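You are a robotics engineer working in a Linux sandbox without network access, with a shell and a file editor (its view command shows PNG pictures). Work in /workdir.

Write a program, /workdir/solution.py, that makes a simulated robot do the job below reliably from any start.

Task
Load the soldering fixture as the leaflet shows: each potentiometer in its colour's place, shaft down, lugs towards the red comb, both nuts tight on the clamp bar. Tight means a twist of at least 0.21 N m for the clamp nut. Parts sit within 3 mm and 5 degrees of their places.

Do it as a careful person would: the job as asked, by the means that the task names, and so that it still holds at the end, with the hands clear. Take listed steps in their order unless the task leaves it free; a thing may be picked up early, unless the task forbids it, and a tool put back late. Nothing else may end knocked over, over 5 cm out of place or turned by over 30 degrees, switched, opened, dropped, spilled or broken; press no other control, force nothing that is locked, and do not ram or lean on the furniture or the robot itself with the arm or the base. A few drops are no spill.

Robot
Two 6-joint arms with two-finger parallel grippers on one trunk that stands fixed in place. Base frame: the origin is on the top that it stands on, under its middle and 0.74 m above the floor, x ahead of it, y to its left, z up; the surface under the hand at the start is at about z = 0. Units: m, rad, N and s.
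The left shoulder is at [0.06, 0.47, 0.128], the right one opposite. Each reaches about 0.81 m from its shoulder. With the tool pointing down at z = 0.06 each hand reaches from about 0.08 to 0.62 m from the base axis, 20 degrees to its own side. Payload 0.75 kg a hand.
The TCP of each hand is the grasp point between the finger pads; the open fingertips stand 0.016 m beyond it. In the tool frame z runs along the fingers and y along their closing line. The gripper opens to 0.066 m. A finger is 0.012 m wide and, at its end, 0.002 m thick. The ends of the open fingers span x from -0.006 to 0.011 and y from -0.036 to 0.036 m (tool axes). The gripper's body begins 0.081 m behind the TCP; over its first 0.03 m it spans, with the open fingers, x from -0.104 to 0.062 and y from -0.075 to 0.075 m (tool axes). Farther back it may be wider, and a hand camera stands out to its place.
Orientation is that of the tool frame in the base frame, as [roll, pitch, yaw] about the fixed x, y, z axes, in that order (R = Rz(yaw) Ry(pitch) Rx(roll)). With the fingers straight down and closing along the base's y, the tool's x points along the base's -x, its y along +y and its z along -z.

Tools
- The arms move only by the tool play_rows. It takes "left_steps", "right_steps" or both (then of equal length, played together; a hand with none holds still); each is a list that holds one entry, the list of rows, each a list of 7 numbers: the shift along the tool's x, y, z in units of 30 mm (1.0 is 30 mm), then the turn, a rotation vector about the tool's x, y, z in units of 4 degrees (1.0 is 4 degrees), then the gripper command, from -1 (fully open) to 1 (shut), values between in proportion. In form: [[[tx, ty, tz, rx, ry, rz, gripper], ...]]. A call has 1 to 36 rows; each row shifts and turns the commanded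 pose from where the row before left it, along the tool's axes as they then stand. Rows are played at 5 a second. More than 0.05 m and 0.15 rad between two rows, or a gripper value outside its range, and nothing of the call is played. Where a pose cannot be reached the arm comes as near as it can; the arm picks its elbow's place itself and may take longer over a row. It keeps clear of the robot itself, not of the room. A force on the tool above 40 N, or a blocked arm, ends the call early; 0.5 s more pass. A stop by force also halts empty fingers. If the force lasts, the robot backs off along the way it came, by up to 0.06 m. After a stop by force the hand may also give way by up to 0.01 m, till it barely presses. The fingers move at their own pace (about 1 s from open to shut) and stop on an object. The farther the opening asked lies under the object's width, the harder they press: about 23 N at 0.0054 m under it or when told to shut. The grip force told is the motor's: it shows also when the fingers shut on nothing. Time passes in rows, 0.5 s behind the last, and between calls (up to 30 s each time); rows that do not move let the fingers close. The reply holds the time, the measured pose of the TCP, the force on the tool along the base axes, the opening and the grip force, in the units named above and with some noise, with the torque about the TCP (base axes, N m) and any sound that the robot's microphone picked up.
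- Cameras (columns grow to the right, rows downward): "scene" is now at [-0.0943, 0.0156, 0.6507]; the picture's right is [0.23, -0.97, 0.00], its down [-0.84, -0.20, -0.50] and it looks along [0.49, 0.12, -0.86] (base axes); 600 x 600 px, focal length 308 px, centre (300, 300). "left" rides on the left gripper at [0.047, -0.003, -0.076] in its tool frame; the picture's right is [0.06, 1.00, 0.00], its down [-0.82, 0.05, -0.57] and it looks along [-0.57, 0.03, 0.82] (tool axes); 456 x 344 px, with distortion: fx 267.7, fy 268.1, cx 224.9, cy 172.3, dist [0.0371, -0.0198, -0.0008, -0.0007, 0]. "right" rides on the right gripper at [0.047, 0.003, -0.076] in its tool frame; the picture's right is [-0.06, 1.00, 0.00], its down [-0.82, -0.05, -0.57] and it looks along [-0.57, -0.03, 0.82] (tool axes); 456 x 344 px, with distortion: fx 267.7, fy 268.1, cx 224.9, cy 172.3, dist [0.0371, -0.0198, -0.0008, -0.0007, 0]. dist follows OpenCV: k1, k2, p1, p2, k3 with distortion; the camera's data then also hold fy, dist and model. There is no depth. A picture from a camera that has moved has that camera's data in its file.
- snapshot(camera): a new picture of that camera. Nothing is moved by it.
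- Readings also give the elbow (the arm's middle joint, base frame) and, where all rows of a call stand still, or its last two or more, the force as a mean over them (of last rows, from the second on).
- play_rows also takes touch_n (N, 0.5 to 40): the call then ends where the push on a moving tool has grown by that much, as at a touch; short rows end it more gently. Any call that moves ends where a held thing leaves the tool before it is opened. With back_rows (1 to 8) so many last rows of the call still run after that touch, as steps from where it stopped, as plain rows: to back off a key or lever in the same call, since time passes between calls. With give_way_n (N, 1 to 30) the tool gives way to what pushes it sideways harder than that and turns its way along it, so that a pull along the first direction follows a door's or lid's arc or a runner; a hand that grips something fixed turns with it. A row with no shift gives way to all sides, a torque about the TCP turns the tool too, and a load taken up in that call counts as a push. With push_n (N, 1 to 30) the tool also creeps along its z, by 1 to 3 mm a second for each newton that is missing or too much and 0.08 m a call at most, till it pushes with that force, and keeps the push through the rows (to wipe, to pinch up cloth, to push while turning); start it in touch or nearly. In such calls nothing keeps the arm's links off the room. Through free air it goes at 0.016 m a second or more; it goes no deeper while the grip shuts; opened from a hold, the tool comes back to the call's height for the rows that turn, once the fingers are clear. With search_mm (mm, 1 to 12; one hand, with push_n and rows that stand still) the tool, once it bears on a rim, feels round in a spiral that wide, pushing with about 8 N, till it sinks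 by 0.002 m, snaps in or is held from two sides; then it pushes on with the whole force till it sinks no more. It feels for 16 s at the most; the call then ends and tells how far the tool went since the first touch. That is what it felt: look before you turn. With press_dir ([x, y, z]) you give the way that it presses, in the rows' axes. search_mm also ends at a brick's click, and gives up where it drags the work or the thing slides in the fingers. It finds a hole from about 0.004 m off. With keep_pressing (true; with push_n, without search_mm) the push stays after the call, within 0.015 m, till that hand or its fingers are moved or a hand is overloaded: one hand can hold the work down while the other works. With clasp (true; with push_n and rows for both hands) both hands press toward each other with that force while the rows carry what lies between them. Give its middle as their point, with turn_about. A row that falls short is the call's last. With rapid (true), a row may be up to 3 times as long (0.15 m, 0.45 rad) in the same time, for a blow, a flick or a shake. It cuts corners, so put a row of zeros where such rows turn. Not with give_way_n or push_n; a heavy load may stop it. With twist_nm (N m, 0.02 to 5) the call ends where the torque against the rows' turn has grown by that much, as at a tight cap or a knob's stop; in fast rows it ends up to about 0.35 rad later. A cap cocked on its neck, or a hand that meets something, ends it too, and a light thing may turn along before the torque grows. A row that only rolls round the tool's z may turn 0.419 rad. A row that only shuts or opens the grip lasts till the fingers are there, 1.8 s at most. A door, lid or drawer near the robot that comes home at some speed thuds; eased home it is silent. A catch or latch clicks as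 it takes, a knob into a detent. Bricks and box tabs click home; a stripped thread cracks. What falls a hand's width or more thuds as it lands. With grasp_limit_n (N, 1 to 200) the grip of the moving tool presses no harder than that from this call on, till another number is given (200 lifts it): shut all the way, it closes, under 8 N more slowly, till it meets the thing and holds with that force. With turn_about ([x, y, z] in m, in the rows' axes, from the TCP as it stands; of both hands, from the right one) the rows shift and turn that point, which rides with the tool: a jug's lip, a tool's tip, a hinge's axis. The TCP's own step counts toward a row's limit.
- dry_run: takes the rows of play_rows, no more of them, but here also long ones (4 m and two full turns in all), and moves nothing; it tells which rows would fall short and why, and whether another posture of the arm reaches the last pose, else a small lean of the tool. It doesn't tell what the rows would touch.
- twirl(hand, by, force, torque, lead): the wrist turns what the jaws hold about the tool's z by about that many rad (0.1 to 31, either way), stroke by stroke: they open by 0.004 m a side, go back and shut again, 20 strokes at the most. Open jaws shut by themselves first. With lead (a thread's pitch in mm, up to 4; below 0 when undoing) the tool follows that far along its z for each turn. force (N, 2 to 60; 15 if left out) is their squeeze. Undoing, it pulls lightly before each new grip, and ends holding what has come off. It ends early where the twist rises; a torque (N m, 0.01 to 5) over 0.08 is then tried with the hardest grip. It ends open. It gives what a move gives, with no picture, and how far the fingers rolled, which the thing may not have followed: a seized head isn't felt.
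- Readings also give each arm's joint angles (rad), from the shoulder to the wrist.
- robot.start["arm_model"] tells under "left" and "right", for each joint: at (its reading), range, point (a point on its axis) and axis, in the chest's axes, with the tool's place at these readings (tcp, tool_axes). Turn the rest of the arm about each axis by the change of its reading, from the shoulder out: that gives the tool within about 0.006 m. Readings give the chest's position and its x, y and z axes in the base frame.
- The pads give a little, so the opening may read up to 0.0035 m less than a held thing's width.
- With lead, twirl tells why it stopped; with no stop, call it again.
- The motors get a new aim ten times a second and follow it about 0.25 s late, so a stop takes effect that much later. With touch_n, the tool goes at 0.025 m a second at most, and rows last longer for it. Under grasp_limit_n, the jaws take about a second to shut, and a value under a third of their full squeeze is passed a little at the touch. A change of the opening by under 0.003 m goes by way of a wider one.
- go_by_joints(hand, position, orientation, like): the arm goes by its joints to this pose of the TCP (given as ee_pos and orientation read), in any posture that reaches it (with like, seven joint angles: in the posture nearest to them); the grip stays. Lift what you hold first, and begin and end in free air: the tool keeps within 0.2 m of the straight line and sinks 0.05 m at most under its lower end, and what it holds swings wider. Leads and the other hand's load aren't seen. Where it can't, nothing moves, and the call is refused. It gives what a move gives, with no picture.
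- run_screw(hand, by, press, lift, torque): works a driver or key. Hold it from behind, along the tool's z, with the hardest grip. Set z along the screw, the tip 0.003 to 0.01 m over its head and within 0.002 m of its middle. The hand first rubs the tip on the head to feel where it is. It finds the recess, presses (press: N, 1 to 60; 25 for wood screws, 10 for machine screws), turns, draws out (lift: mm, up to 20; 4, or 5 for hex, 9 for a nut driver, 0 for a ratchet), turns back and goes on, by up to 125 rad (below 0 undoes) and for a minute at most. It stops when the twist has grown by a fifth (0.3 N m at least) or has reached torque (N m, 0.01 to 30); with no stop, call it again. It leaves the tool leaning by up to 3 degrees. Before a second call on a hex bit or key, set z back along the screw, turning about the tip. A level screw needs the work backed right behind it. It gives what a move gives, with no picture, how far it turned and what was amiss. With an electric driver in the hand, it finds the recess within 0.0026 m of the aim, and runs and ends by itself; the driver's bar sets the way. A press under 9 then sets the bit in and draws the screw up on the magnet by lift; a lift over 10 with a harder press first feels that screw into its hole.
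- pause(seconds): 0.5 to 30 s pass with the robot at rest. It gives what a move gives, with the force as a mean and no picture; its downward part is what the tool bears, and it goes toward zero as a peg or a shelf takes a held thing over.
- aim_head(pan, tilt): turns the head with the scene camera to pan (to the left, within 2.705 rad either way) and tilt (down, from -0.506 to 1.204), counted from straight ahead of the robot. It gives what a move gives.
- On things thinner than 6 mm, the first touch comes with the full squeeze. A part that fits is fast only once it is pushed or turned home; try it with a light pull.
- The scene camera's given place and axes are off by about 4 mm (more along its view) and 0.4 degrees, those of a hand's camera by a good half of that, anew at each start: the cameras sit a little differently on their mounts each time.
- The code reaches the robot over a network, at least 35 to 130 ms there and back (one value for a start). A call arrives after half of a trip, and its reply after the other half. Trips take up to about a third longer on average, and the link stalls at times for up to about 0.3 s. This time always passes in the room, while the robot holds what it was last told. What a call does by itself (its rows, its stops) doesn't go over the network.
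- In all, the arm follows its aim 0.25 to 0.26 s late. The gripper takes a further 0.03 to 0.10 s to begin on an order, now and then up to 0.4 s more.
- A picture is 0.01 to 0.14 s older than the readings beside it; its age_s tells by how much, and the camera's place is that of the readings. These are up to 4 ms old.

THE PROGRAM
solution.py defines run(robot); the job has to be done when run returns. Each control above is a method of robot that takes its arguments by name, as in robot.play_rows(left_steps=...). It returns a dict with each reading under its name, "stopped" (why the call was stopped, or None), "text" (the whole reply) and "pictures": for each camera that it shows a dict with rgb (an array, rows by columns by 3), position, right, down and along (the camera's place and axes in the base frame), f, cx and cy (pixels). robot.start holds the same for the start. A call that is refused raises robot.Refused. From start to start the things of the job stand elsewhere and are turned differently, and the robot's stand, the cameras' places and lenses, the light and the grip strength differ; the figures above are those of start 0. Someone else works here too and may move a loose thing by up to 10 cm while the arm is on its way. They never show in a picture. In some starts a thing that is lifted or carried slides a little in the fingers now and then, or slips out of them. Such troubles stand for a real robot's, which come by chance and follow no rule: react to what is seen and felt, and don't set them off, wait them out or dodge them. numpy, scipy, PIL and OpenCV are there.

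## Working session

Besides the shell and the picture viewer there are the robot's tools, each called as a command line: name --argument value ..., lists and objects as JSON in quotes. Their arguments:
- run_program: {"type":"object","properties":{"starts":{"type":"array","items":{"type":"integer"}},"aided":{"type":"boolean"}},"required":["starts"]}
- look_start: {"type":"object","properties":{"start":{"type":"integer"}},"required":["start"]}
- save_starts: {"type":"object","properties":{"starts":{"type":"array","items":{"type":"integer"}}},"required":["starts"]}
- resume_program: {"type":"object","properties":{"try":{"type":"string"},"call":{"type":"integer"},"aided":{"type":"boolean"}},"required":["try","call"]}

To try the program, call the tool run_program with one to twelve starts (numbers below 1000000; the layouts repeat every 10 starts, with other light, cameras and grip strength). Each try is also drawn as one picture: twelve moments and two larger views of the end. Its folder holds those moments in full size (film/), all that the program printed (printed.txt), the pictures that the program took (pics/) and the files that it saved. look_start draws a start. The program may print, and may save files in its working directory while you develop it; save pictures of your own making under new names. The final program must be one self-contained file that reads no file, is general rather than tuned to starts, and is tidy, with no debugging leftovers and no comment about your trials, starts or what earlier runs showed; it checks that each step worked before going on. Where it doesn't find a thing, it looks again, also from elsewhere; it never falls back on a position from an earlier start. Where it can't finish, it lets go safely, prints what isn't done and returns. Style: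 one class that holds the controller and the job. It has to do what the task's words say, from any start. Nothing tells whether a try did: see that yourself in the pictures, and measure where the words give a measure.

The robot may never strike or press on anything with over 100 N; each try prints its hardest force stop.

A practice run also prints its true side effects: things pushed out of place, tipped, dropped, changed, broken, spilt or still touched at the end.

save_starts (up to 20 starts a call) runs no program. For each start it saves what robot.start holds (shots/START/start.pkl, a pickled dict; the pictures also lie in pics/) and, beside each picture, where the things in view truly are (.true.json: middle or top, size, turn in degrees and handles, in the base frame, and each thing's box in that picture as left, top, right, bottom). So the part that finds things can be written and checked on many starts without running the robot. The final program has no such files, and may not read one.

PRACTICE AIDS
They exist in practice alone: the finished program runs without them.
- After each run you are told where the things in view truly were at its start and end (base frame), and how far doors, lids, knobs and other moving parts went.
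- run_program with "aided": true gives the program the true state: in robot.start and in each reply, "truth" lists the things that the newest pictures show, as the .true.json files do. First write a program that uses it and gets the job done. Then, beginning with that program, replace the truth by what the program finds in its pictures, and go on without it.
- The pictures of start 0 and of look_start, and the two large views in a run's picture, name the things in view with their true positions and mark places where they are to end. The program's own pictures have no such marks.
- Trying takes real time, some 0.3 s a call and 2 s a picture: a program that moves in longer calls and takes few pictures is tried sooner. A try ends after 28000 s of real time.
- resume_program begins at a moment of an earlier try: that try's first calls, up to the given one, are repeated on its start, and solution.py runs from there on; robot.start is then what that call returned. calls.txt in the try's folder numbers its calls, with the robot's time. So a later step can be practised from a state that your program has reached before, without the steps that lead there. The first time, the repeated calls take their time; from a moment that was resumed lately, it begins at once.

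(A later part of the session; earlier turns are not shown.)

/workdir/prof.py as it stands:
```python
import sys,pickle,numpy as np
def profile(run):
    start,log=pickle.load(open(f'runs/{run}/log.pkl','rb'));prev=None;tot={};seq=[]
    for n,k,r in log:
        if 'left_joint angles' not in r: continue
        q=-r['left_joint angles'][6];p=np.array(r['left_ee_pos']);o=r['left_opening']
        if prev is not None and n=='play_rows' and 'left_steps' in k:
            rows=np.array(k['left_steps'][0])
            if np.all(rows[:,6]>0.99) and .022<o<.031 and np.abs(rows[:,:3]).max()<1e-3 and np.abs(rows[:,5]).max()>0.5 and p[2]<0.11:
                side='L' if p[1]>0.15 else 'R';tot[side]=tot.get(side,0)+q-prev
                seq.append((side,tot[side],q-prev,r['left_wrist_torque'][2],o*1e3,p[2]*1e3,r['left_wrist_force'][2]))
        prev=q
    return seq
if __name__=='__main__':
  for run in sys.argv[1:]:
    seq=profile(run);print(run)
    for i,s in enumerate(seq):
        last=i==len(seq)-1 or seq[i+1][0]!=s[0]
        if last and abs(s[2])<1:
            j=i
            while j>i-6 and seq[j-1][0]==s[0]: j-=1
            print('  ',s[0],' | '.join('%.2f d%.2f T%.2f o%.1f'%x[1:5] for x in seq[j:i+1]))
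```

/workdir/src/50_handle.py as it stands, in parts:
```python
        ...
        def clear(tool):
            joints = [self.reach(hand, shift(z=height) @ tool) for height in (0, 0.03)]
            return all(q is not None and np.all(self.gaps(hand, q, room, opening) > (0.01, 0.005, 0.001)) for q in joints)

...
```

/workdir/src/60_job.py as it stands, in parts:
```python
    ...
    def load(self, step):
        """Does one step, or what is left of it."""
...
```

resume_program --try "026_start31" --call 583 --aided true

```text
start 31: the program ran to its end; ended at 1134 s after 167 calls; force stops 0; side effects: none; picture: runs/034_start31/film.png
truly, at the start (base frame, m): nest bar middle [0.224, -0.045, 0.013], turned 4.0 degrees; clamp bar middle [0.252, -0.11, 0.007], turned 0.0 degrees; lead comb middle [0.315, -0.159, 0.014], turned -4.0 degrees; green potentiometer middle [0.193, 0.241, 0.016], turned -79.0 degrees; green potentiometer middle [0.412, 0.235, 0.016], turned -93.0 degrees; blue potentiometer middle [0.292, 0.531, 0.016], turned 51.0 degrees; green potentiometer middle [0.197, 0.316, 0.016], turned 99.0 degrees; blue potentiometer middle [0.348, 0.576, 0.016], turned -82.0 degrees; blue potentiometer middle [0.154, 0.377, 0.016], turned 43.0 degrees; green potentiometer middle [0.199, 0.165, 0.016], turned -40.0 degrees; blue potentiometer middle [0.377, 0.332, 0.016], turned -28.0 degrees; clamp nut middle [0.375, 0.018, 0.008], turned -26.0 degrees; clamp nut middle [0.364, 0.128, 0.008], turned 135.0 degrees; thumb nut middle [0.403, -0.418, 0.008], turned 90.0 degrees; thumb nut middle [0.338, -0.418, 0.008], turned 90.0 degrees; potentiometer rack middle [0.288, 0.455, 0.012], turned -90.0 degrees
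truly, at the end (base frame, m): nest bar middle [0.299, 0.18, 0.025], turned -90.0 degrees; clamp bar middle [0.299, 0.18, 0.053], turned -90.0 degrees; lead comb middle [0.233, 0.18, 0.026], turned -90.0 degrees; blue potentiometer middle [0.292, 0.134, 0.03], turned -90.0 degrees; green potentiometer middle [0.293, 0.102, 0.03], turned -90.0 degrees; blue potentiometer middle [0.293, 0.071, 0.03], turned -90.0 degrees; clamp nut middle [0.298, 0.038, 0.067], turned 168.0 degrees; clamp nut middle [0.298, 0.322, 0.067], turned -135.0 degrees; spacer middle [0.273, -0.418, 0.017], turned 90.0 degrees; potentiometer rack middle [0.288, 0.455, 0.012], turned -90.0 degrees; thumb nut middle [0.338, -0.418, 0.008], turned 90.0 degrees; dimmer board middle [0.308, -0.315, 0.029], turned 0.0 degrees; thumb nut middle [0.403, -0.418, 0.008], turned 90.0 degrees; spacer middle [0.208, -0.418, 0.017], turned 90.0 degrees; dimmer panel middle [0.398, -0.61, 0.024], turned -90.0 degrees; dimmer case middle [0.243, -0.61, 0.032], turned -90.0 degrees
The fixture is loaded and both nuts are tight.
```

```bash
cd /workdir && grep -h "STROKE\|TRUTH\|trouble\|!!" runs/034_start31/out.txt | cut -c1-400
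```

```text
[615 987s] STROKE False 0.00/26.9 0.05/26.9 0.01/26.9 0.01/26.9 0.03/26.9 0.03/26.9 0.09/26.9 0.04/26.9 0.02/26.9 0.03/26.9 0.06/26.9 0.03/26.9 0.00/26.9 0.04/26.9 0.02/26.9 0.05/26.9 0.05/26.9 0.06/26.9 0.05/26.9 0.06/26.9 0.02/26.9 0.07/26.9
[644 1015s] STROKE True 0.06/27.2 0.05/27.2 0.03/27.2 -0.01/27.2 0.01/27.2 -0.01/27.2 0.04/27.2 0.05/27.2 0.03/27.2 0.05/27.2 0.03/27.2 0.04/27.2 0.04/27.2 0.06/26.9 0.05/26.9 0.03/26.9 0.06/26.9 0.09/26.9 0.19/26.9 0.26/26.9 0.38/26.9 0.47/27.2
[655 1027s] TRUTH step [('bar', (0.299, 0.18, 0.053), -90.0, 0, (0.046, 0.06)), ('nut', (0.298, 0.038, 0.067), -150.0, 0, (0.06, 0.075)), ('nut', (0.298, 0.322, 0.069), -21.0, 0, (0.061, 0.076))]
[684 1060s] STROKE False -0.01/28.8 0.05/28.8 0.01/28.8 0.07/28.8 0.07/28.8 0.00/28.8 0.02/28.8 0.03/28.8 0.01/28.8 0.02/28.8 0.03/28.8 0.01/28.8 0.01/28.8 0.05/28.8 0.00/28.8 0.08/28.8 -0.01/28.8 0.02/28.8 0.00/28.8 -0.03/28.8 0.01/28.5 0.03/28.5
[708 1084s] STROKE True -0.02/28.8 0.06/28.8 0.06/28.8 -0.02/28.8 0.01/28.8 0.05/28.8 0.01/28.8 0.05/28.8 0.01/28.8 0.01/28.8 -0.01/28.8 0.06/28.8 0.04/28.8 0.06/28.8 0.05/28.8 0.23/29.1 0.11/27.2 0.43/27.5
[712 1087s] TRUTH step [('bar', (0.299, 0.18, 0.053), -90.0, 0, (0.046, 0.06)), ('nut', (0.298, 0.038, 0.067), -150.0, 0, (0.06, 0.075)), ('nut', (0.298, 0.322, 0.067), -135.0, 0, (0.06, 0.075))]
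[727 1104s] STROKE True 0.13/29.1 0.22/29.1 0.28/29.1 0.09/27.5 0.33/27.2 0.32/27.2 0.40/26.9 0.46/25.3
[731 1107s] TRUTH step [('bar', (0.299, 0.18, 0.053), -90.0, 0, (0.046, 0.06)), ('nut', (0.298, 0.038, 0.067), 168.0, 0, (0.06, 0.075)), ('nut', (0.298, 0.322, 0.067), -135.0, 0, (0.06, 0.075))]
[738 1118s] STROKE True 0.45/28.8
[742 1121s] TRUTH step [('bar', (0.299, 0.18, 0.053), -90.0, 0, (0.046, 0.06)), ('nut', (0.298, 0.038, 0.067), 168.0, 0, (0.06, 0.075)), ('nut', (0.298, 0.322, 0.067), -135.0, 0, (0.06, 0.075))]
```

```bash
cd /workdir && cat > prof3.py <<'EOF'
import sys,pickle,numpy as np
def show(run):
    start,log=pickle.load(open(f'runs/{run}/log.pkl','rb'));prev=None;rows_=[]
    print(run)
    def flush():
        if rows_:
            r=rows_[-7:]
            print('  ',r[0][0],len(rows_),'z %.1f'%r[0][6],' | '.join('T%.2f o%.1f F(%.0f %.0f %.0f)'%x[1:6] for x in r))
            rows_.clear()
    for n,k,r in log:
        if 'left_joint angles' not in r: continue
        p=np.array(r['left_ee_pos']);o=r['left_opening']
        ok=False
        if n=='play_rows' and 'left_steps' in k:
            rows=np.array(k['left_steps'][0])
            ok=np.all(rows[:,6]>0.99) and .022<o<.031 and np.abs(rows[:,:3]).max()<1e-3 and np.abs(rows[:,5]).max()>0.5 and p[2]<0.11
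        if ok: rows_.append(('L' if p[1]>.15 else 'R',r['left_wrist_torque'][2],o*1e3,*r['left_wrist_force'],p[2]*1e3))
        else: flush()
for run in sys.argv[1:]: show(run)
EOF
python prof3.py 032_start31 033_start31 034_start31
```

```text
032_start31
   L 22 z 81.9 T0.03 o28.8 F(2 0 0) | T0.03 o28.8 F(3 0 1) | T0.05 o28.5 F(4 -1 0) | T0.05 o28.5 F(2 -0 0) | T0.08 o28.5 F(3 -2 0) | T0.01 o28.2 F(2 -1 -0) | T0.02 o28.2 F(3 -2 0)
   R 22 z 80.8 T0.02 o26.9 F(-2 4 -0) | T0.02 o26.9 F(-3 5 -0) | T0.04 o26.9 F(-2 1 1) | T0.03 o26.9 F(-3 4 0) | T0.04 o26.9 F(-3 4 -1) | T0.03 o26.9 F(-0 0 3) | T0.04 o26.9 F(-1 0 -0)
   L 7 z 81.0 T0.01 o28.8 F(1 -2 5) | T0.03 o28.8 F(2 -1 8) | T0.04 o28.8 F(1 -1 6) | T0.01 o28.8 F(1 -0 5) | T0.03 o28.8 F(2 -1 6) | T0.01 o28.8 F(2 -1 7) | T0.04 o28.8 F(2 -1 6)
   R 7 z 78.0 T0.02 o27.2 F(0 -2 4) | T0.03 o27.2 F(0 -1 4) | T0.03 o27.2 F(1 -2 3) | T0.02 o27.2 F(-1 -1 3) | T0.06 o27.2 F(-1 -2 3) | T0.08 o27.2 F(-0 -2 4) | T0.07 o27.2 F(-1 -3 3)
   L 4 z 80.9 T0.03 o28.8 F(1 -1 6) | T0.07 o28.8 F(1 -1 4) | T0.02 o28.8 F(1 -1 4) | T0.02 o28.8 F(1 -1 2)
   R 4 z 78.6 T0.02 o26.9 F(1 0 10) | T0.06 o26.9 F(-2 3 4) | T0.00 o26.9 F(-1 2 7) | T0.06 o26.9 F(-1 2 5)
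   L 4 z 80.3 T0.05 o28.8 F(0 -0 4) | T0.06 o28.8 F(-0 -0 4) | T0.06 o28.8 F(1 -0 4) | T0.08 o28.8 F(1 -1 5)
   R 4 z 79.1 T0.05 o27.2 F(4 -5 -0) | T0.05 o27.2 F(4 -6 0) | T0.08 o27.2 F(3 -5 -3) | T0.11 o27.2 F(3 -6 0)
   L 4 z 80.2 T0.16 o29.1 F(3 -2 2) | T0.22 o29.1 F(4 -1 0) | T0.25 o29.1 F(2 1 2) | T0.12 o28.2 F(5 -1 0)
   R 4 z 77.6 T0.20 o26.9 F(0 0 7) | T0.21 o26.9 F(0 -0 10) | T0.22 o26.9 F(-2 4 8) | T0.25 o26.9 F(-2 3 7)
   L 2 z 80.8 T0.34 o26.9 F(-1 -1 3) | T0.56 o27.2 F(-1 -1 3)
   R 4 z 79.3 T0.31 o26.9 F(1 -3 -1) | T0.40 o26.9 F(3 -5 0) | T0.43 o26.9 F(4 -6 -0) | T0.53 o26.9 F(4 -8 -1)
033_start31
   L 22 z 81.9 T0.01 o28.5 F(-3 -1 4) | T0.00 o28.5 F(-2 -3 6) | T0.03 o28.5 F(-3 -1 5) | T0.03 o28.5 F(-2 -0 5) | T0.07 o28.5 F(-4 0 5) | T0.01 o28.5 F(-2 -2 11) | T0.07 o28.5 F(-2 -1 10)
   R 22 z 78.7 T0.03 o26.9 F(0 1 4) | T0.06 o26.9 F(1 -1 6) | T0.05 o26.9 F(2 -2 8) | T0.02 o26.9 F(0 -1 8) | T0.02 o26.9 F(2 -1 6) | T0.03 o26.9 F(1 -2 7) | T0.05 o26.9 F(1 -3 8)
   L 15 z 80.0 T0.03 o28.8 F(2 -2 -0) | T0.03 o28.8 F(3 -4 4) | T0.03 o28.8 F(0 -2 1) | T0.02 o28.8 F(1 -2 2) | T0.06 o28.8 F(-1 0 1) | T0.03 o28.8 F(2 -3 5) | T0.05 o28.8 F(1 -2 1)
   R 15 z 78.7 T0.08 o27.2 F(-4 7 2) | T0.08 o27.2 F(-2 6 0) | T0.10 o27.2 F(-2 4 -0) | T0.04 o26.9 F(-4 6 -0) | T0.07 o26.9 F(-3 7 -1) | T0.09 o26.9 F(0 2 1) | T0.12 o26.9 F(-2 2 0)
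   L 6 z 81.0 T0.16 o28.8 F(-0 0 3) | T0.27 o28.8 F(-1 -0 4) | T0.30 o29.1 F(0 0 3) | T0.11 o28.5 F(5 -1 0) | T0.39 o26.9 F(6 -2 0) | T0.52 o26.9 F(3 -1 1)
   R 8 z 78.0 T0.25 o26.9 F(2 -5 0) | T0.26 o26.9 F(2 -6 -0) | T0.36 o26.9 F(3 -6 -6) | T0.39 o26.9 F(4 -7 -2) | T0.42 o26.9 F(2 -7 -0) | T0.46 o26.9 F(3 -7 -4) | T0.55 o26.9 F(2 -6 -1)
   L 2 z 81.5 T0.25 o29.1 F(-1 2 1) | T0.04 o27.2 F(2 1 2)
   R 15 z 79.2 T-0.20 o27.2 F(-4 9 7) | T-0.18 o27.2 F(-2 6 10) | T-0.11 o27.2 F(-4 8 9) | T-0.13 o27.2 F(-3 6 10) | T-0.09 o27.2 F(-2 5 8) | T-0.07 o27.2 F(-2 5 9) | T-0.01 o27.2 F(1 -3 4)
   L 7 z 80.9 T0.11 o28.8 F(2 1 5) | T0.20 o28.8 F(2 0 5) | T0.31 o28.8 F(1 -1 6) | T0.21 o28.8 F(0 -0 5) | T0.25 o27.2 F(1 -1 2) | T0.45 o26.9 F(4 -2 2) | T0.52 o27.2 F(-3 0 6)
   L 15 z 80.4 T0.01 o26.9 F(5 -2 5) | T0.02 o26.9 F(4 -2 5) | T-0.03 o26.9 F(4 -1 5) | T0.01 o26.9 F(4 -2 8) | T-0.05 o26.9 F(3 -0 6) | T-0.09 o26.9 F(2 -0 5) | T-0.07 o26.9 F(-4 4 15)
   R 20 z 79.0 T0.06 o26.9 F(2 -6 -6) | T0.10 o26.9 F(3 -5 -7) | T0.14 o26.9 F(4 -8 0) | T0.39 o27.2 F(2 -4 -2) | T0.04 o28.2 F(6 -6 -2) | T0.22 o25.9 F(9 -8 -2) | T0.53 o25.0 F(9 -12 -13)
034_start31
   R 22 z 78.1 T0.05 o26.9 F(-2 4 2) | T0.05 o26.9 F(-0 2 5) | T0.06 o26.9 F(-1 2 0) | T0.05 o26.9 F(-2 2 -0) | T0.06 o26.9 F(-2 2 0) | T0.02 o26.9 F(-2 2 -0) | T0.07 o26.9 F(-1 -0 1)
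   R 22 z 76.8 T0.03 o26.9 F(-2 0 2) | T0.06 o26.9 F(-1 0 2) | T0.09 o26.9 F(-3 0 2) | T0.19 o26.9 F(-2 0 2) | T0.26 o26.9 F(-2 -1 1) | T0.38 o26.9 F(-0 -0 1) | T0.47 o27.2 F(1 -2 1)
   R 1 z 77.3 T-0.04 o27.2 F(-2 3 3)
   L 22 z 81.1 T0.08 o28.8 F(5 -3 0) | T-0.01 o28.8 F(2 -2 0) | T0.02 o28.8 F(3 -2 0) | T0.00 o28.8 F(4 -2 -0) | T-0.03 o28.8 F(4 -2 -0) | T0.01 o28.5 F(3 -3 -1) | T0.03 o28.5 F(4 -2 0)
   L 18 z 79.9 T0.06 o28.8 F(4 -0 4) | T0.04 o28.8 F(5 -2 4) | T0.06 o28.8 F(4 -2 3) | T0.05 o28.8 F(4 -1 4) | T0.23 o29.1 F(2 -0 4) | T0.11 o27.2 F(4 0 2) | T0.43 o27.5 F(5 0 0)
   R 8 z 78.4 T0.22 o29.1 F(-1 1 7) | T0.28 o29.1 F(1 -1 4) | T0.09 o27.5 F(-3 3 7) | T0.33 o27.2 F(-1 -1 5) | T0.32 o27.2 F(-3 3 13) | T0.40 o26.9 F(-8 9 8) | T0.46 o25.3 F(-10 14 15)
   L 1 z 80.6 T0.45 o28.8 F(2 -4 0)
```

```bash
cd /workdir && python - <<'EOF'
import pickle
start,log=pickle.load(open('runs/034_start31/log.pkl','rb'))
for n,k,r in log:
    if n=='snapshot' and 'truth' in r and k['camera']=='left':
        for t in r['truth']:
            if 'clamp' in t['name']: print(t)
        break
EOF
for r in 027 028 029 030; do for d in runs/${r}_*; do echo $d; cat $d/out.txt $d/printed.txt 2>/dev/null | grep -h "FINE\|TRUTH" | cut -c1-300 | head -24; done; done
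```

```text
{'name': 'clamp bar', 'centre': [0.298, 0.18, 0.053], 'size': [0.306, 0.014, 0.014], 'yaw': -90.0, 'tilt': 0, 'foot_top_z': [0.046, 0.06]}
{'name': 'clamp nut', 'centre': [0.298, 0.038, 0.068], 'size': [0.03, 0.03, 0.015], 'yaw': -127.0, 'tilt': 0, 'foot_top_z': [0.061, 0.076]}
{'name': 'clamp nut', 'centre': [0.298, 0.322, 0.069], 'size': [0.03, 0.03, 0.015], 'yaw': -22.0, 'tilt': 0, 'foot_top_z': [0.061, 0.076]}
runs/027_start31
[466 754s] TRUTH run down {('clamp nut', (0.375, 0.018, 0.008), -26.0, 0, (0.0, 0.015)), ('clamp bar', (0.225, -0.207, 0.007), -19.0, 0, (0.0, 0.014)), ('clamp nut', (0.298, 0.322, 0.069), -23.0, 0, (0.061, 0.076))}
[495 784s] FINE the left nut 0.02/28.8 0.06/28.8 0.05/28.8 0.03/28.8 0.06/28.8 0.00/28.8 0.06/28.8 0.01/28.8 0.04/28.8 -0.01/28.8 0.02/28.8 0.06/28.8 -0.02/28.8 0.02/28.8 0.01/28.8 0.06/28.8 0.05/28.8 0.04/28.8 0.03/28.8 0.05/28.8 0.04/28.8 0.03/28.8
[498 785s] TRUTH stroke {('clamp nut', (0.375, 0.018, 0.008), -26.0, 0, (0.0, 0.015)), ('clamp bar', (0.225, -0.207, 0.007), -19.0, 0, (0.0, 0.014)), ('clamp nut', (0.298, 0.322, 0.068), 61.0, 0, (0.06, 0.075))}
[521 808s] FINE the left nut 0.01/29.1 0.01/29.1 0.04/29.1 0.05/29.1 0.05/29.1 0.05/29.1 0.07/29.1 0.05/29.1 0.05/29.1 0.04/29.1 0.04/29.1 0.06/29.1 0.02/29.1 0.12/29.1 0.27/29.1 0.15/28.5 0.31/26.9 0.46/27.2
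[524 810s] TRUTH stroke {('clamp nut', (0.298, 0.322, 0.067), -136.0, 0, (0.06, 0.075)), ('clamp nut', (0.375, 0.018, 0.008), -26.0, 0, (0.0, 0.015)), ('clamp bar', (0.225, -0.207, 0.007), -19.0, 0, (0.0, 0.014))}
runs/028_start31
[585 0s] TRUTH begin {('clamp nut', (0.298, 0.038, 0.068), -127.0, 0, (0.061, 0.076)), ('clamp nut', (0.298, 0.322, 0.069), -22.0, 0, (0.061, 0.076)), ('clamp bar', (0.298, 0.18, 0.053), -90.0, 0, (0.046, 0.06))}
[619 1008s] TRUTH undone {('clamp nut', (0.298, 0.038, 0.068), -127.0, 0, (0.061, 0.076)), ('clamp nut', (0.298, 0.322, 0.072), 37.0, 0, (0.064, 0.079)), ('clamp bar', (0.298, 0.18, 0.053), -90.0, 0, (0.046, 0.06))}
[648 1046s] FINE the right nut 0.00/26.9 0.05/26.9 0.06/26.9 0.06/26.9 0.05/26.9 0.04/26.9 0.06/26.9 0.04/26.9 0.05/26.9 0.04/26.9 0.02/26.9 0.08/26.9 0.03/26.9 0.02/26.9 0.03/26.9 0.05/26.9 0.04/26.9 0.02/26.9 0.06/26.9 0.04/26.9 0.05/26.9 0.05/26.9
[651 1046s] TRUTH stroke {('clamp nut', (0.298, 0.038, 0.068), -43.0, 0, (0.06, 0.075)), ('clamp nut', (0.298, 0.322, 0.072), 37.0, 0, (0.064, 0.079)), ('clamp bar', (0.298, 0.18, 0.053), -90.0, 0, (0.046, 0.06))}
[680 1074s] FINE the right nut -0.01/27.2 0.02/27.2 0.02/27.2 0.03/27.2 0.04/27.2 0.02/27.2 0.02/27.2 0.04/27.2 0.02/27.2 0.03/27.2 0.07/27.2 0.04/26.9 0.05/26.9 0.03/26.9 0.04/26.9 0.06/26.9 0.05/26.9 0.06/26.9 0.16/26.9 0.20/26.9 0.31/26.9 0.40/26.9
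[683 1075s] TRUTH stroke {('clamp nut', (0.298, 0.322, 0.072), 37.0, 0, (0.064, 0.079)), ('clamp bar', (0.298, 0.18, 0.055), -90.0, 1, (0.045, 0.065)), ('clamp nut', (0.298, 0.038, 0.067), 50.0, 0, (0.059, 0.075))}
[688 1084s] FINE the right nut 0.48/27.2
[691 1085s] TRUTH stroke {('clamp nut', (0.298, 0.322, 0.072), 37.0, 0, (0.064, 0.079)), ('clamp nut', (0.298, 0.038, 0.067), 46.0, 0, (0.059, 0.075)), ('clamp bar', (0.298, 0.18, 0.055), -90.0, 1, (0.045, 0.065))}
[721 1119s] FINE the left nut 0.09/26.9 0.12/26.9 0.14/26.9 0.11/26.9 0.12/26.9 0.15/26.9 0.10/26.9 0.11/26.9 0.13/26.9 0.09/26.9 0.10/26.9 0.11/26.9 0.11/26.9 0.10/26.9 0.09/26.9 0.11/26.9 0.10/26.9 0.15/26.9 0.16/26.9 0.12/26.9 0.13/26.9 0.13/26.9
[724 1120s] TRUTH stroke {('clamp nut', (0.298, 0.038, 0.067), 46.0, 0, (0.059, 0.075)), ('clamp bar', (0.299, 0.18, 0.055), -90.0, 1, (0.045, 0.064)), ('clamp nut', (0.298, 0.322, 0.071), 121.0, 0, (0.064, 0.079))}
[751 1147s] FINE the left nut 0.16/26.9 0.16/26.9 0.13/26.9 0.17/26.9 0.15/26.9 0.17/26.9 0.16/26.9 0.16/26.9 0.20/26.9 0.15/26.9 0.17/26.9 0.19/26.9 0.12/26.9 0.14/26.9 0.14/26.9 0.12/26.9 0.15/26.9 0.18/26.9 0.14/26.9 0.21/26.9 0.23/26.9 0.21/26.9
[754 1148s] TRUTH stroke {('clamp nut', (0.298, 0.322, 0.07), -149.0, 0, (0.063, 0.078)), ('clamp bar', (0.299, 0.18, 0.054), -90.0, 1, (0.045, 0.063)), ('clamp nut', (0.298, 0.038, 0.067), 46.0, 0, (0.059, 0.075))}
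[782 1176s] FINE the left nut 0.19/26.9 0.17/26.9 0.21/26.9 0.19/26.9 0.16/26.9 0.19/26.9 0.23/26.9 0.20/26.9 0.20/26.9 0.20/26.9 0.19/26.9 0.17/26.9 0.19/26.9 0.21/26.9 0.17/26.9 0.18/26.9 0.22/26.9 0.26/26.9 0.16/26.9 0.23/26.9 0.19/26.9 0.23/26.9
[785 1178s] TRUTH stroke {('clamp nut', (0.298, 0.038, 0.067), 46.0, 0, (0.059, 0.075)), ('clamp bar', (0.299, 0.18, 0.054), -90.0, 1, (0.046, 0.062)), ('clamp nut', (0.298, 0.322, 0.07), -59.0, 0, (0.062, 0.077))}
[812 1203s] FINE the left nut 0.23/26.9 0.14/26.9 0.13/26.9 0.12/26.9 0.11/26.9 0.20/26.9 0.14/26.9 0.16/26.9 0.13/26.9 0.16/26.9 0.14/26.9 0.11/26.9 0.12/26.9 0.11/26.9 0.15/26.9 0.12/26.9 0.13/26.9 0.15/26.9 0.19/26.9 0.18/26.9 0.14/26.9 0.16/26.9
[815 1204s] TRUTH stroke {('clamp nut', (0.298, 0.038, 0.067), 46.0, 0, (0.06, 0.075)), ('clamp bar', (0.299, 0.18, 0.054), -90.0, 0, (0.046, 0.062)), ('clamp nut', (0.298, 0.322, 0.069), 30.0, 0, (0.061, 0.076))}
[842 1230s] FINE the left nut 0.18/26.9 0.18/26.9 0.17/26.9 0.14/26.9 0.19/26.9 0.18/26.9 0.17/26.9 0.17/26.9 0.17/26.9 0.18/26.9 0.20/26.9 0.18/26.9 0.15/26.9 0.19/26.9 0.18/26.9 0.20/26.9 0.18/26.9 0.21/26.9 0.22/26.9 0.21/26.9 0.24/26.9 0.23/26.9
[845 1232s] TRUTH stroke {('clamp nut', (0.298, 0.038, 0.067), 46.0, 0, (0.06, 0.075)), ('clamp nut', (0.298, 0.322, 0.068), 120.0, 0, (0.061, 0.076)), ('clamp bar', (0.299, 0.18, 0.053), -90.0, 0, (0.046, 0.061))}
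[873 1260s] FINE the left nut 0.26/26.9 0.21/26.9 0.22/26.9 0.26/26.9 0.21/26.9 0.22/26.9 0.24/26.9 0.22/26.9 0.25/26.9 0.22/26.9 0.26/26.9 0.22/26.9 0.21/26.9 0.26/26.9 0.23/26.9 0.25/26.9 0.22/26.9 0.30/26.9 0.29/26.9 0.27/26.9 0.36/26.9 0.49/28.2
[876 1261s] TRUTH stroke {('clamp nut', (0.298, 0.038, 0.067), 46.0, 0, (0.06, 0.075)), ('clamp bar', (0.299, 0.18, 0.053), -90.0, 0, (0.046, 0.06)), ('clamp nut', (0.298, 0.322, 0.067), -135.0, 0, (0.06, 0.075))}
runs/029_start31
[585 0s] TRUTH begin [('bar', (0.298, 0.18, 0.053), -90.0, 0, (0.046, 0.06)), ('nut', (0.298, 0.038, 0.068), -127.0, 0, (0.061, 0.076)), ('nut', (0.298, 0.322, 0.069), -22.0, 0, (0.061, 0.076))]
[614 985s] FINE the left nut 0.06/28.8 0.05/28.8 0.07/28.8 0.02/28.8 0.03/28.8 0.04/28.8 0.02/28.8 0.02/28.8 0.03/28.8 0.03/28.8 0.02/28.8 0.00/28.8 0.03/28.8 0.04/28.8 0.03/28.8 0.01/28.8 0.00/28.8 -0.01/28.8 0.03/28.8 0.07/28.8 0.03/28.8 0.06/28.8
[617 986s] TRUTH stroke [('bar', (0.298, 0.18, 0.053), -90.0, 0, (0.046, 0.06)), ('nut', (0.298, 0.038, 0.068), -127.0, 0, (0.061, 0.076)), ('nut', (0.298, 0.322, 0.068), 63.0, 0, (0.061, 0.076))]
[644 1012s] FINE the left nut 0.00/28.8 0.03/28.8 0.05/28.8 0.05/28.8 0.03/28.8 0.03/28.8 0.03/28.8 0.05/28.8 0.05/28.8 0.02/28.8 0.01/28.8 0.04/28.8 0.06/28.8 0.06/28.8 0.05/28.8 0.04/28.8 0.02/28.8 0.02/28.8 0.03/28.8 0.02/28.8 0.03/28.8 0.01/28.8
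[647 1013s] TRUTH stroke [('bar', (0.298, 0.18, 0.053), -90.0, 0, (0.046, 0.061)), ('nut', (0.298, 0.038, 0.068), -127.0, 0, (0.061, 0.076)), ('nut', (0.298, 0.322, 0.067), 148.0, 0, (0.06, 0.075))]
[660 1028s] FINE the left nut 0.02/29.1 0.09/29.1 0.14/29.1 0.29/29.1 0.26/29.1 0.21/27.2 0.39/26.9 0.50/26.9
[663 1029s] TRUTH stroke [('bar', (0.298, 0.18, 0.053), -90.0, 0, (0.046, 0.061)), ('nut', (0.298, 0.038, 0.068), -127.0, 0, (0.061, 0.076)), ('nut', (0.298, 0.322, 0.067), 76.0, 0, (0.06, 0.075))]
[695 1062s] FINE the right nut 0.09/26.9 0.13/26.9 0.12/26.9 0.15/26.9 0.17/26.9 0.20/26.9 0.18/26.9 0.20/26.9 0.20/26.9 0.23/26.9 0.18/26.9 0.26/26.9 0.22/26.9 0.21/26.9 0.25/26.9 0.28/26.9 0.30/26.9 0.31/26.9 0.32/26.9 0.35/26.9 0.31/26.9 0.34/26.9
[698 1063s] TRUTH stroke [('bar', (0.297, 0.18, 0.053), -90.0, 0, (0.046, 0.06)), ('nut', (0.298, 0.038, 0.068), -39.0, 0, (0.06, 0.075)), ('nut', (0.298, 0.322, 0.067), 77.0, 0, (0.06, 0.075))]
[719 1084s] FINE the right nut 0.32/26.9 0.39/26.9 0.36/26.9 0.40/26.9 0.43/26.9 0.46/26.9 0.47/26.9 0.51/26.9 0.51/27.2 0.46/27.8 0.34/27.8 0.53/27.8 0.42/25.9 0.53/25.9 0.52/25.3 0.58/25.3
[722 1085s] TRUTH stroke [('bar', (0.297, 0.18, 0.053), -90.0, 0, (0.046, 0.06)), ('nut', (0.298, 0.038, 0.067), 169.0, 0, (0.06, 0.075)), ('nut', (0.298, 0.322, 0.067), 77.0, 0, (0.06, 0.075))]
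[730 1098s] FINE the left nut 0.50/27.2
[733 1099s] TRUTH stroke [('bar', (0.297, 0.18, 0.053), -90.0, 0, (0.046, 0.06)), ('nut', (0.298, 0.038, 0.067), 169.0, 0, (0.06, 0.075)), ('nut', (0.298, 0.322, 0.067), 77.0, 0, (0.06, 0.075))]
runs/030_start31
[479 769s] TRUTH run down [('bar', (0.225, -0.207, 0.007), -19.0, 0, (0.0, 0.014)), ('nut', (0.298, 0.038, 0.068), -52.0, 0, (0.061, 0.076)), ('nut', (0.375, 0.018, 0.008), -26.0, 0, (0.0, 0.015))]
[507 799s] FINE the right nut 0.04/28.2 0.07/27.8 0.07/27.8 0.04/27.8 0.05/27.8 0.07/27.5 0.04/27.5 0.02/27.5 0.06/27.5 0.03/27.5 0.01/27.5 0.02/27.5 0.06/27.5 0.02/27.5 0.05/27.5 0.01/27.5 0.09/27.5 0.01/27.5 0.03/27.5 0.06/27.2 0.07/27.2 0.03/27.2
[510 800s] TRUTH stroke [('bar', (0.225, -0.207, 0.007), -19.0, 0, (0.0, 0.014)), ('nut', (0.298, 0.038, 0.068), 41.0, 0, (0.06, 0.075)), ('nut', (0.375, 0.018, 0.008), -26.0, 0, (0.0, 0.015))]
[533 823s] FINE the right nut 0.02/28.2 0.04/27.8 0.01/27.8 0.07/27.5 0.03/27.5 -0.01/27.5 0.04/27.5 0.04/27.5 0.01/27.5 0.01/27.5 0.02/27.5 0.04/27.5 0.10/27.2 0.23/27.2 0.32/26.9 0.43/27.8
[536 825s] TRUTH stroke [('bar', (0.225, -0.207, 0.007), -19.0, 0, (0.0, 0.014)), ('nut', (0.298, 0.038, 0.067), -136.0, 0, (0.06, 0.075)), ('nut', (0.375, 0.018, 0.008), -26.0, 0, (0.0, 0.015))]
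```

```bash
cd /workdir && python prof.py 026_start31 026_start32 026_start33 026_start34 026_start35 026_start36 026_start37 026_start39 026_start40 027_start31 030_start31 | cut -c1-220
```

```text
026_start31
   R 38.39 d0.22 T0.08 o26.9 | 38.60 d0.22 T0.05 o26.9 | 38.82 d0.22 T0.10 o26.9 | 39.04 d0.22 T0.22 o26.9 | 39.25 d0.21 T0.27 o26.9 | 39.47 d0.21 T0.39 o26.9 | 39.68 d0.21 T0.43 o27.2
   L 35.16 d0.22 T0.36 o26.9 | 35.38 d0.22 T0.36 o26.9 | 35.59 d0.21 T0.39 o26.9 | 35.82 d0.22 T0.36 o26.9 | 36.04 d0.22 T0.39 o26.9 | 36.26 d0.22 T0.36 o26.9 | 36.48 d0.22 T0.44 o26.9
   R 39.86 d0.18 T0.44 o28.2
026_start32
   R 37.95 d0.22 T0.07 o26.9 | 38.17 d0.22 T0.06 o26.9 | 38.39 d0.21 T0.13 o26.9 | 38.60 d0.21 T0.25 o26.9 | 38.81 d0.21 T0.27 o26.9 | 39.03 d0.22 T0.39 o26.9 | 39.25 d0.22 T0.44 o27.3
   L 33.10 d0.22 T0.22 o28.7 | 33.32 d0.22 T0.27 o28.7 | 33.54 d0.22 T0.29 o29.0 | 33.76 d0.22 T0.26 o29.0 | 33.98 d0.22 T0.26 o29.0 | 34.20 d0.22 T0.28 o29.0 | 34.42 d0.22 T0.33 o29.0
   R 39.45 d0.20 T0.21 o26.9 | 39.64 d0.18 T0.58 o27.6
026_start33
   R 37.94 d0.22 T0.08 o26.9 | 38.17 d0.22 T0.05 o26.9 | 38.38 d0.22 T0.08 o26.9 | 38.60 d0.22 T0.15 o26.9 | 38.81 d0.21 T0.27 o26.9 | 39.03 d0.22 T0.35 o26.9 | 39.24 d0.21 T0.44 o26.9
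   L 35.08 d0.22 T0.35 o27.1 | 35.30 d0.22 T0.36 o27.1 | 35.52 d0.22 T0.35 o27.1 | 35.74 d0.22 T0.39 o27.1 | 35.96 d0.22 T0.41 o27.1 | 36.18 d0.22 T0.40 o27.1 | 36.39 d0.22 T0.46 o27.1
   R 39.43 d0.20 T0.27 o26.9 | 39.64 d0.21 T0.38 o26.9 | 39.88 d0.24 T-0.01 o23.8 | 40.09 d0.21 T0.16 o27.5 | 40.28 d0.19 T0.49 o26.9
026_start34
   R 38.06 d0.22 T0.08 o27.8 | 38.28 d0.22 T0.05 o27.8 | 38.50 d0.22 T0.11 o27.8 | 38.72 d0.22 T0.13 o27.8 | 38.93 d0.21 T0.23 o27.8 | 39.14 d0.21 T0.34 o27.8 | 39.36 d0.22 T0.46 o27.8
   L 34.50 d0.19 T0.32 o28.2 | 34.71 d0.21 T0.35 o28.2 | 34.94 d0.23 T0.35 o28.2 | 35.15 d0.21 T0.38 o28.2 | 35.37 d0.22 T0.38 o28.2 | 35.59 d0.22 T0.41 o28.2 | 35.81 d0.22 T0.43 o28.2
   R 39.55 d0.20 T0.21 o28.8 | 39.78 d0.22 T0.16 o27.2 | 39.97 d0.20 T0.53 o27.8
026_start35
   R 36.58 d0.22 T0.04 o27.2 | 36.80 d0.22 T0.05 o27.2 | 37.02 d0.22 T0.07 o26.9 | 37.24 d0.21 T0.15 o26.9 | 37.45 d0.21 T0.22 o26.9 | 37.66 d0.21 T0.32 o26.9 | 37.88 d0.21 T0.44 o26.9
   L 36.52 d0.22 T0.12 o27.2 | 36.74 d0.22 T0.17 o27.2 | 36.96 d0.22 T0.12 o27.2 | 37.17 d0.22 T0.14 o27.2 | 37.39 d0.22 T0.17 o27.2 | 37.62 d0.23 T0.14 o27.2 | 37.81 d0.19 T0.48 o28.3
   R 38.06 d0.18 T0.40 o28.8
026_start36
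   R 39.23 d0.22 T0.06 o26.9 | 39.45 d0.22 T0.14 o26.9 | 39.66 d0.21 T0.13 o26.9 | 39.87 d0.20 T0.20 o26.9 | 40.08 d0.21 T0.25 o26.9 | 40.29 d0.21 T0.38 o26.9 | 40.50 d0.22 T0.50 o26.9
   L 34.53 d0.19 T0.37 o27.7 | 34.75 d0.21 T0.36 o27.7 | 34.97 d0.22 T0.34 o27.7 | 35.18 d0.21 T0.40 o27.7 | 35.40 d0.22 T0.36 o27.7 | 35.62 d0.22 T0.41 o27.7 | 35.84 d0.22 T0.40 o28.1
   R 40.68 d0.17 T0.54 o28.1
026_start37
   R 38.41 d0.22 T0.06 o28.9 | 38.63 d0.22 T0.06 o28.9 | 38.85 d0.22 T0.09 o28.9 | 39.07 d0.21 T0.18 o28.9 | 39.29 d0.22 T0.24 o28.9 | 39.49 d0.21 T0.38 o28.9 | 39.68 d0.19 T0.45 o28.2
   L 34.46 d0.19 T0.33 o26.9 | 34.69 d0.22 T0.27 o26.9 | 34.91 d0.22 T0.29 o26.9 | 35.12 d0.22 T0.35 o26.9 | 35.34 d0.21 T0.35 o26.9 | 35.56 d0.23 T0.36 o26.9 | 35.78 d0.22 T0.43 o26.9
   R 39.86 d0.18 T0.51 o27.5
026_start39
   R 38.56 d0.22 T0.15 o28.8 | 38.77 d0.21 T0.24 o28.8 | 38.99 d0.22 T0.31 o28.8 | 39.21 d0.22 T0.37 o28.8 | 39.44 d0.23 T0.17 o27.6 | 39.64 d0.20 T0.39 o27.0 | 39.82 d0.18 T0.53 o26.7
   L 33.06 d0.22 T0.27 o26.7 | 33.28 d0.22 T0.25 o26.7 | 33.50 d0.23 T0.31 o26.7 | 33.71 d0.21 T0.29 o26.7 | 33.93 d0.22 T0.35 o26.7 | 34.15 d0.22 T0.28 o26.7 | 34.37 d0.22 T0.31 o27.0
   R 40.00 d0.18 T0.66 o27.0
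026_start40
   R 36.62 d0.22 T0.02 o27.0 | 36.84 d0.22 T0.02 o27.0 | 37.06 d0.22 T0.08 o27.0 | 37.28 d0.22 T0.12 o26.9 | 37.49 d0.21 T0.26 o26.9 | 37.70 d0.22 T0.34 o26.8 | 37.92 d0.21 T0.44 o26.8
   L 36.76 d0.22 T0.13 o26.8 | 36.98 d0.21 T0.12 o26.8 | 37.20 d0.23 T0.13 o26.8 | 37.42 d0.22 T0.12 o26.8 | 37.64 d0.22 T0.14 o26.8 | 37.87 d0.22 T0.14 o26.8 | 38.06 d0.19 T0.49 o26.9
   R 38.09 d0.18 T0.54 o28.3
027_start31
   L 36.95 d0.22 T0.06 o29.1 | 37.17 d0.22 T0.02 o29.1 | 37.39 d0.22 T0.12 o29.1 | 37.60 d0.21 T0.27 o29.1 | 37.82 d0.23 T0.15 o28.5 | 38.04 d0.21 T0.31 o26.9 | 38.25 d0.21 T0.46 o27.2
030_start31
   R 37.05 d0.22 T0.01 o27.5 | 37.27 d0.22 T0.02 o27.5 | 37.49 d0.22 T0.04 o27.5 | 37.70 d0.21 T0.10 o27.2 | 37.92 d0.21 T0.23 o27.2 | 38.13 d0.21 T0.32 o26.9 | 38.34 d0.21 T0.43 o27.8
```

```bash
cd /workdir && ls runs/026_start35 | grep -v "^f[0-9]\|^cp_" ; for s in 31 32 33 34 35 36 37 39 40; do echo -n "$s: "; grep -h "SITS clamp\|release clamp" runs/026_start$s/printed.txt | tail -2 | tr '\n' ' '; python - <<EOF
import pickle,glob,numpy as np
f=sorted(glob.glob('runs/026_start$s/cp_*.pkl'),key=lambda s:int(s.split('_')[-1][:-4]))[-1]
d=pickle.load(open(f,'rb'))[2]
c=d['things']['clamp'].anchor;p=d['things']['plate'].anchor
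print(np.round(p[:3,3]*1e3),'bar yaw',round(np.degrees(np.arctan2(c[1,0],c[0,0]))))
EOF
done; for s in 0 1 5; do python -c "
import json
for t in json.load(open('shots/$s/pics/000_scene.true.json')) if True else []:
    if isinstance(t,dict) and ('clamp' in t['name'] or 'nest' in t['name']): print($s,t)
" 2>&1 | cut -c1-200; done
```

```text
calls.txt
film
film.png
log.pkl
pics
printed.txt
solution.py
31: [463 749s] SITS clamp True 0.07 -0.35 -0.19 0.17 0.02 -0.07 [708 1090s] SITS clamp True -0.06 -0.04 0.22 0.15 0.16 -0.06 [306. 187.   0.] bar yaw -90
32: [490 903s] SITS clamp True -0.12 -0.21 -0.22 0.06 -0.00 0.13 [743 1277s] SITS clamp True -0.23 -0.20 -0.31 0.31 -0.14 0.02 [293. 129.  -0.] bar yaw 90
33: [464 792s] SITS clamp True 0.02 0.15 -0.09 -0.04 0.01 -0.04 [737 1193s] SITS clamp True 0.16 0.82 0.72 0.09 0.17 -0.14 [294. 134.   0.] bar yaw -90
34: [560 968s] SITS clamp True 0.00 0.33 -0.03 -0.12 -0.00 0.19 [805 1314s] SITS clamp True 0.33 0.49 -0.01 -0.05 0.22 0.11 [348. 129.   0.] bar yaw -90
35: [566 974s] SITS clamp True 0.13 0.04 -0.20 0.01 -0.02 0.03 [813 1331s] SITS clamp True 1.28 0.40 -0.40 0.43 0.08 0.05 [354. 134.   0.] bar yaw -90
36: [524 940s] SITS clamp True -0.05 -0.53 -0.05 0.21 0.04 -0.03 [785 1306s] SITS clamp True -0.34 0.00 0.63 0.17 0.24 -0.12 [350. 124.   0.] bar yaw -90
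37: [423 728s] SITS clamp True 0.02 0.12 -0.18 0.00 0.04 -0.04 [702 1143s] SITS clamp True 0.40 0.27 -0.23 0.24 0.04 -0.03 [357. 182.  -0.] bar yaw -90
39: [431 776s] SITS clamp True 0.11 -0.33 -0.22 0.15 0.01 -0.21 [679 1140s] SITS clamp True 1.02 0.18 0.49 0.27 -0.05 -0.10 [346. 128.   0.] bar yaw -90
40: [413 714s] SITS clamp True -0.08 0.27 -0.18 -0.14 -0.00 0.02 [660 1061s] SITS clamp True -0.21 -0.09 0.26 -0.51 -0.12 0.02 [305. 130.   0.] bar yaw 90
```

```bash
cd /workdir && cat > prof4.py <<'EOF'
import glob,os,sys
from prof import profile
for d in sorted(glob.glob('runs/0*')):
    run=d[5:]
    if not os.path.exists(d+'/log.pkl') or os.path.getsize(d+'/log.pkl')<1e6: continue
    if len(sys.argv)>1 and run<sys.argv[1]: continue
    try: seq=profile(run)
    except Exception as e: print(run,e);continue
    out=[]
    for i,s in enumerate(seq):
        last=i==len(seq)-1 or seq[i+1][0]!=s[0]
        if last and abs(s[2])<1: out.append('%s %.2f (%s)'%(s[0],s[1],' '.join('%.2f'%x[3] for x in seq[max(i-4,0):i+1] if x[0]==s[0])))
    if out: print(run,' | '.join(out[:4]),flush=True)
EOF
timeout 550 python prof4.py
```

```text
003_start0 too many values to unpack (expected 2)
004_start0 too many values to unpack (expected 2)
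020_start0 R 8.07 (0.06 0.07 0.07 0.05 0.14) | L 11.89 (0.23 0.19 0.24 0.22 0.36) | R 8.23 (0.41) | L 17.69 (0.32 0.27 0.35 0.33 0.41)
022_start6 R 40.28 (0.27 0.01 0.24 0.35 0.50) | L 35.63 (0.33 0.34 0.34 0.39 0.45) | R 40.89 (0.24 0.00 0.66)
022_start8 R 39.25 (0.09 0.17 0.24 0.37 0.51) | L 36.17 (0.35 0.34 0.37 0.41 0.43) | R 39.64 (0.16 0.57)
025_start22 R 39.90 (0.29 0.39 0.66 0.29 0.43) | L 35.12 (0.34 0.39 0.39 0.40 0.43) | R 40.67 (0.37 0.38 0.98 0.35)
025_start24 R 40.85 (0.13 0.20 0.21 0.35 0.49) | L 34.36 (0.27 0.25 0.27 0.29 0.34) | R 41.46 (0.21 0.22 0.58)
025_start25 R 37.68 (0.05 0.08 0.22 0.29 0.45) | L 38.13 (0.15 0.18 0.13 0.19 0.50) | R 38.31 (0.06 0.36 0.43)
025_start26 R 39.81 (0.17 0.22 0.34 0.42 0.46) | L 35.85 (0.34 0.39 0.40 0.40 0.46) | R 39.99 (0.43)
025_start28 R 40.32 (0.18 0.25 0.27 0.40 0.39) | L 37.05 (0.39 0.40 0.42 0.40 0.45) | R 40.94 (-0.06 0.23 0.38)
025_start29 R 39.61 (0.11 0.16 0.25 0.35 0.44) | L 35.87 (0.32 0.31 0.42 0.40 0.44) | R 39.79 (0.59)
025_start30 R 38.12 (0.09 0.18 0.22 0.41 0.55) | L 37.90 (0.11 0.17 0.17 0.13 0.52) | R 38.30 (0.53)
026_start31 R 39.68 (0.10 0.22 0.27 0.39 0.43) | L 36.48 (0.39 0.36 0.39 0.36 0.44) | R 39.86 (0.44)
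026_start32 R 39.25 (0.13 0.25 0.27 0.39 0.44) | L 34.42 (0.29 0.26 0.26 0.28 0.33) | R 39.64 (0.21 0.58)
026_start33 R 39.24 (0.08 0.15 0.27 0.35 0.44) | L 36.39 (0.35 0.39 0.41 0.40 0.46) | R 40.28 (0.27 0.38 -0.01 0.16 0.49)
026_start34 R 39.36 (0.11 0.13 0.23 0.34 0.46) | L 35.81 (0.35 0.38 0.38 0.41 0.43) | R 39.97 (0.21 0.16 0.53)
026_start35 R 37.88 (0.07 0.15 0.22 0.32 0.44) | L 37.81 (0.12 0.14 0.17 0.14 0.48) | R 38.06 (0.40)
026_start36 R 40.50 (0.13 0.20 0.25 0.38 0.50) | L 35.84 (0.34 0.40 0.36 0.41 0.40) | R 40.68 (0.54)
026_start37 R 39.68 (0.09 0.18 0.24 0.38 0.45) | L 35.78 (0.29 0.35 0.35 0.36 0.43) | R 39.86 (0.51)
026_start39 R 39.82 (0.31 0.37 0.17 0.39 0.53) | L 34.37 (0.31 0.29 0.35 0.28 0.31) | R 40.00 (0.66)
026_start40 R 37.92 (0.08 0.12 0.26 0.34 0.44) | L 38.06 (0.13 0.12 0.14 0.14 0.49) | R 38.09 (0.54)
027_start31 L 38.25 (0.12 0.27 0.15 0.31 0.46)
028_start31 R 9.83 (0.16 0.20 0.31 0.40 0.48) | L 10.50 (0.19 0.46 0.35 0.45 0.49)
029_start31 L 11.38 (0.29 0.26 0.21 0.39 0.50) | R 8.28 (0.53 0.42 0.53 0.52 0.58) | L 11.56 (0.50)
030_start31 R 38.34 (0.04 0.10 0.23 0.32 0.43)
032_start31 L 4.83 (0.05 0.05 0.08 0.01 0.02) | R 4.83 (0.04 0.03 0.04 0.03 0.04) | L 6.37 (0.04 0.01 0.03 0.01 0.04) | R 6.37 (0.03 0.02 0.06 0.08 0.07)
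033_start31 L 4.82 (0.03 0.03 0.07 0.01 0.07) | R 4.83 (0.05 0.02 0.02 0.03 0.05) | L 8.11 (0.03 0.02 0.06 0.03 0.05) | R 8.11 (0.10 0.04 0.07 0.09 0.12)
034_start31 L 8.76 (0.06 0.05 0.23 0.11 0.43) | R 8.64 (0.09 0.33 0.32 0.40 0.46) | L 8.94 (0.45)
```

```bash
cd /workdir && python - <<'EOF'
from prof import profile
for run in ('026_start35','026_start40','025_start25','025_start30','026_start31','026_start32','026_start36'):
    seq=profile(run);print(run)
    for side in 'RL':
        s=[x for x in seq if x[0]==side and abs(x[2])<1]
        print('  ',side,'from %.1f:'%s[0][1],' '.join('%d'%round(100*x[3]) for x in s))
EOF
```

```text
026_start35
   R from 30.2: 4 4 3 5 2 2 4 6 0 1 5 5 5 3 5 5 7 2 4 5 3 3 5 1 6 4 6 5 8 4 5 7 15 22 32 44 40
   L from 29.7: 2 2 3 9 9 7 3 9 14 4 14 6 10 6 12 9 9 9 11 13 11 11 15 13 11 10 11 8 6 12 13 12 17 12 14 17 14 48
026_start40
   R from 30.2: 4 4 2 5 3 -1 7 6 5 3 6 4 4 5 3 6 4 3 4 5 5 0 3 3 5 5 5 5 7 2 2 8 12 26 34 44 54
   L from 29.8: 9 5 3 8 4 10 10 6 6 7 6 9 10 11 10 9 7 8 10 10 12 11 12 13 10 14 8 12 11 18 11 12 13 12 13 12 14 14 49
025_start25
   R from 30.2: 6 1 4 3 1 5 2 7 7 -1 0 4 5 2 -2 3 7 4 7 2 3 4 7 4 4 2 4 2 2 3 5 8 22 29 45 6 36 43
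   L from 29.8: 3 5 4 6 6 7 4 5 2 5 7 8 7 3 7 4 8 5 9 5 10 6 9 9 5 7 9 13 7 13 14 8 9 12 15 18 13 19 50
025_start30
   R from 30.2: 4 6 4 6 3 6 2 4 6 4 3 3 2 6 4 1 -1 2 2 2 2 4 1 6 3 1 -1 6 2 4 4 6 9 18 22 41 55 53
   L from 29.4: 2 9 8 5 7 4 3 5 8 12 9 8 12 7 8 13 9 12 10 14 10 11 13 12 15 9 10 12 13 9 14 11 15 10 18 11 17 17 13 52
026_start31
   R from 30.3: 3 5 9 1 4 6 4 1 2 4 4 3 4 3 3 5 2 5 5 4 7 7 3 2 5 6 6 2 1 3 -1 5 3 1 3 4 5 8 5 10 22 27 39 43 44
   L from 29.7: 12 16 14 15 16 15 12 16 17 19 22 19 18 22 23 25 25 30 28 31 31 33 31 32 36 36 36 39 36 39 36 44
026_start32
   R from 30.3: 4 3 5 4 6 5 3 2 5 6 5 3 3 4 6 7 8 6 2 2 6 4 1 4 4 7 7 5 11 5 4 6 4 4 4 7 6 13 25 27 39 44 21 58
   L from 29.8: 13 14 10 15 17 12 15 21 14 20 22 26 21 26 20 22 27 29 26 26 28 33
026_start36
   R from 30.2: 1 5 5 4 5 3 6 7 4 6 3 5 3 5 5 1 6 11 8 10 7 3 3 2 4 5 4 4 3 -4 3 3 5 3 4 6 7 5 5 9 9 6 14 13 20 25 38 50 54
   L from 29.7: 15 15 14 16 20 16 21 18 21 19 19 27 27 25 26 28 29 30 31 31 32 35 37 36 34 40 36 41 40
```

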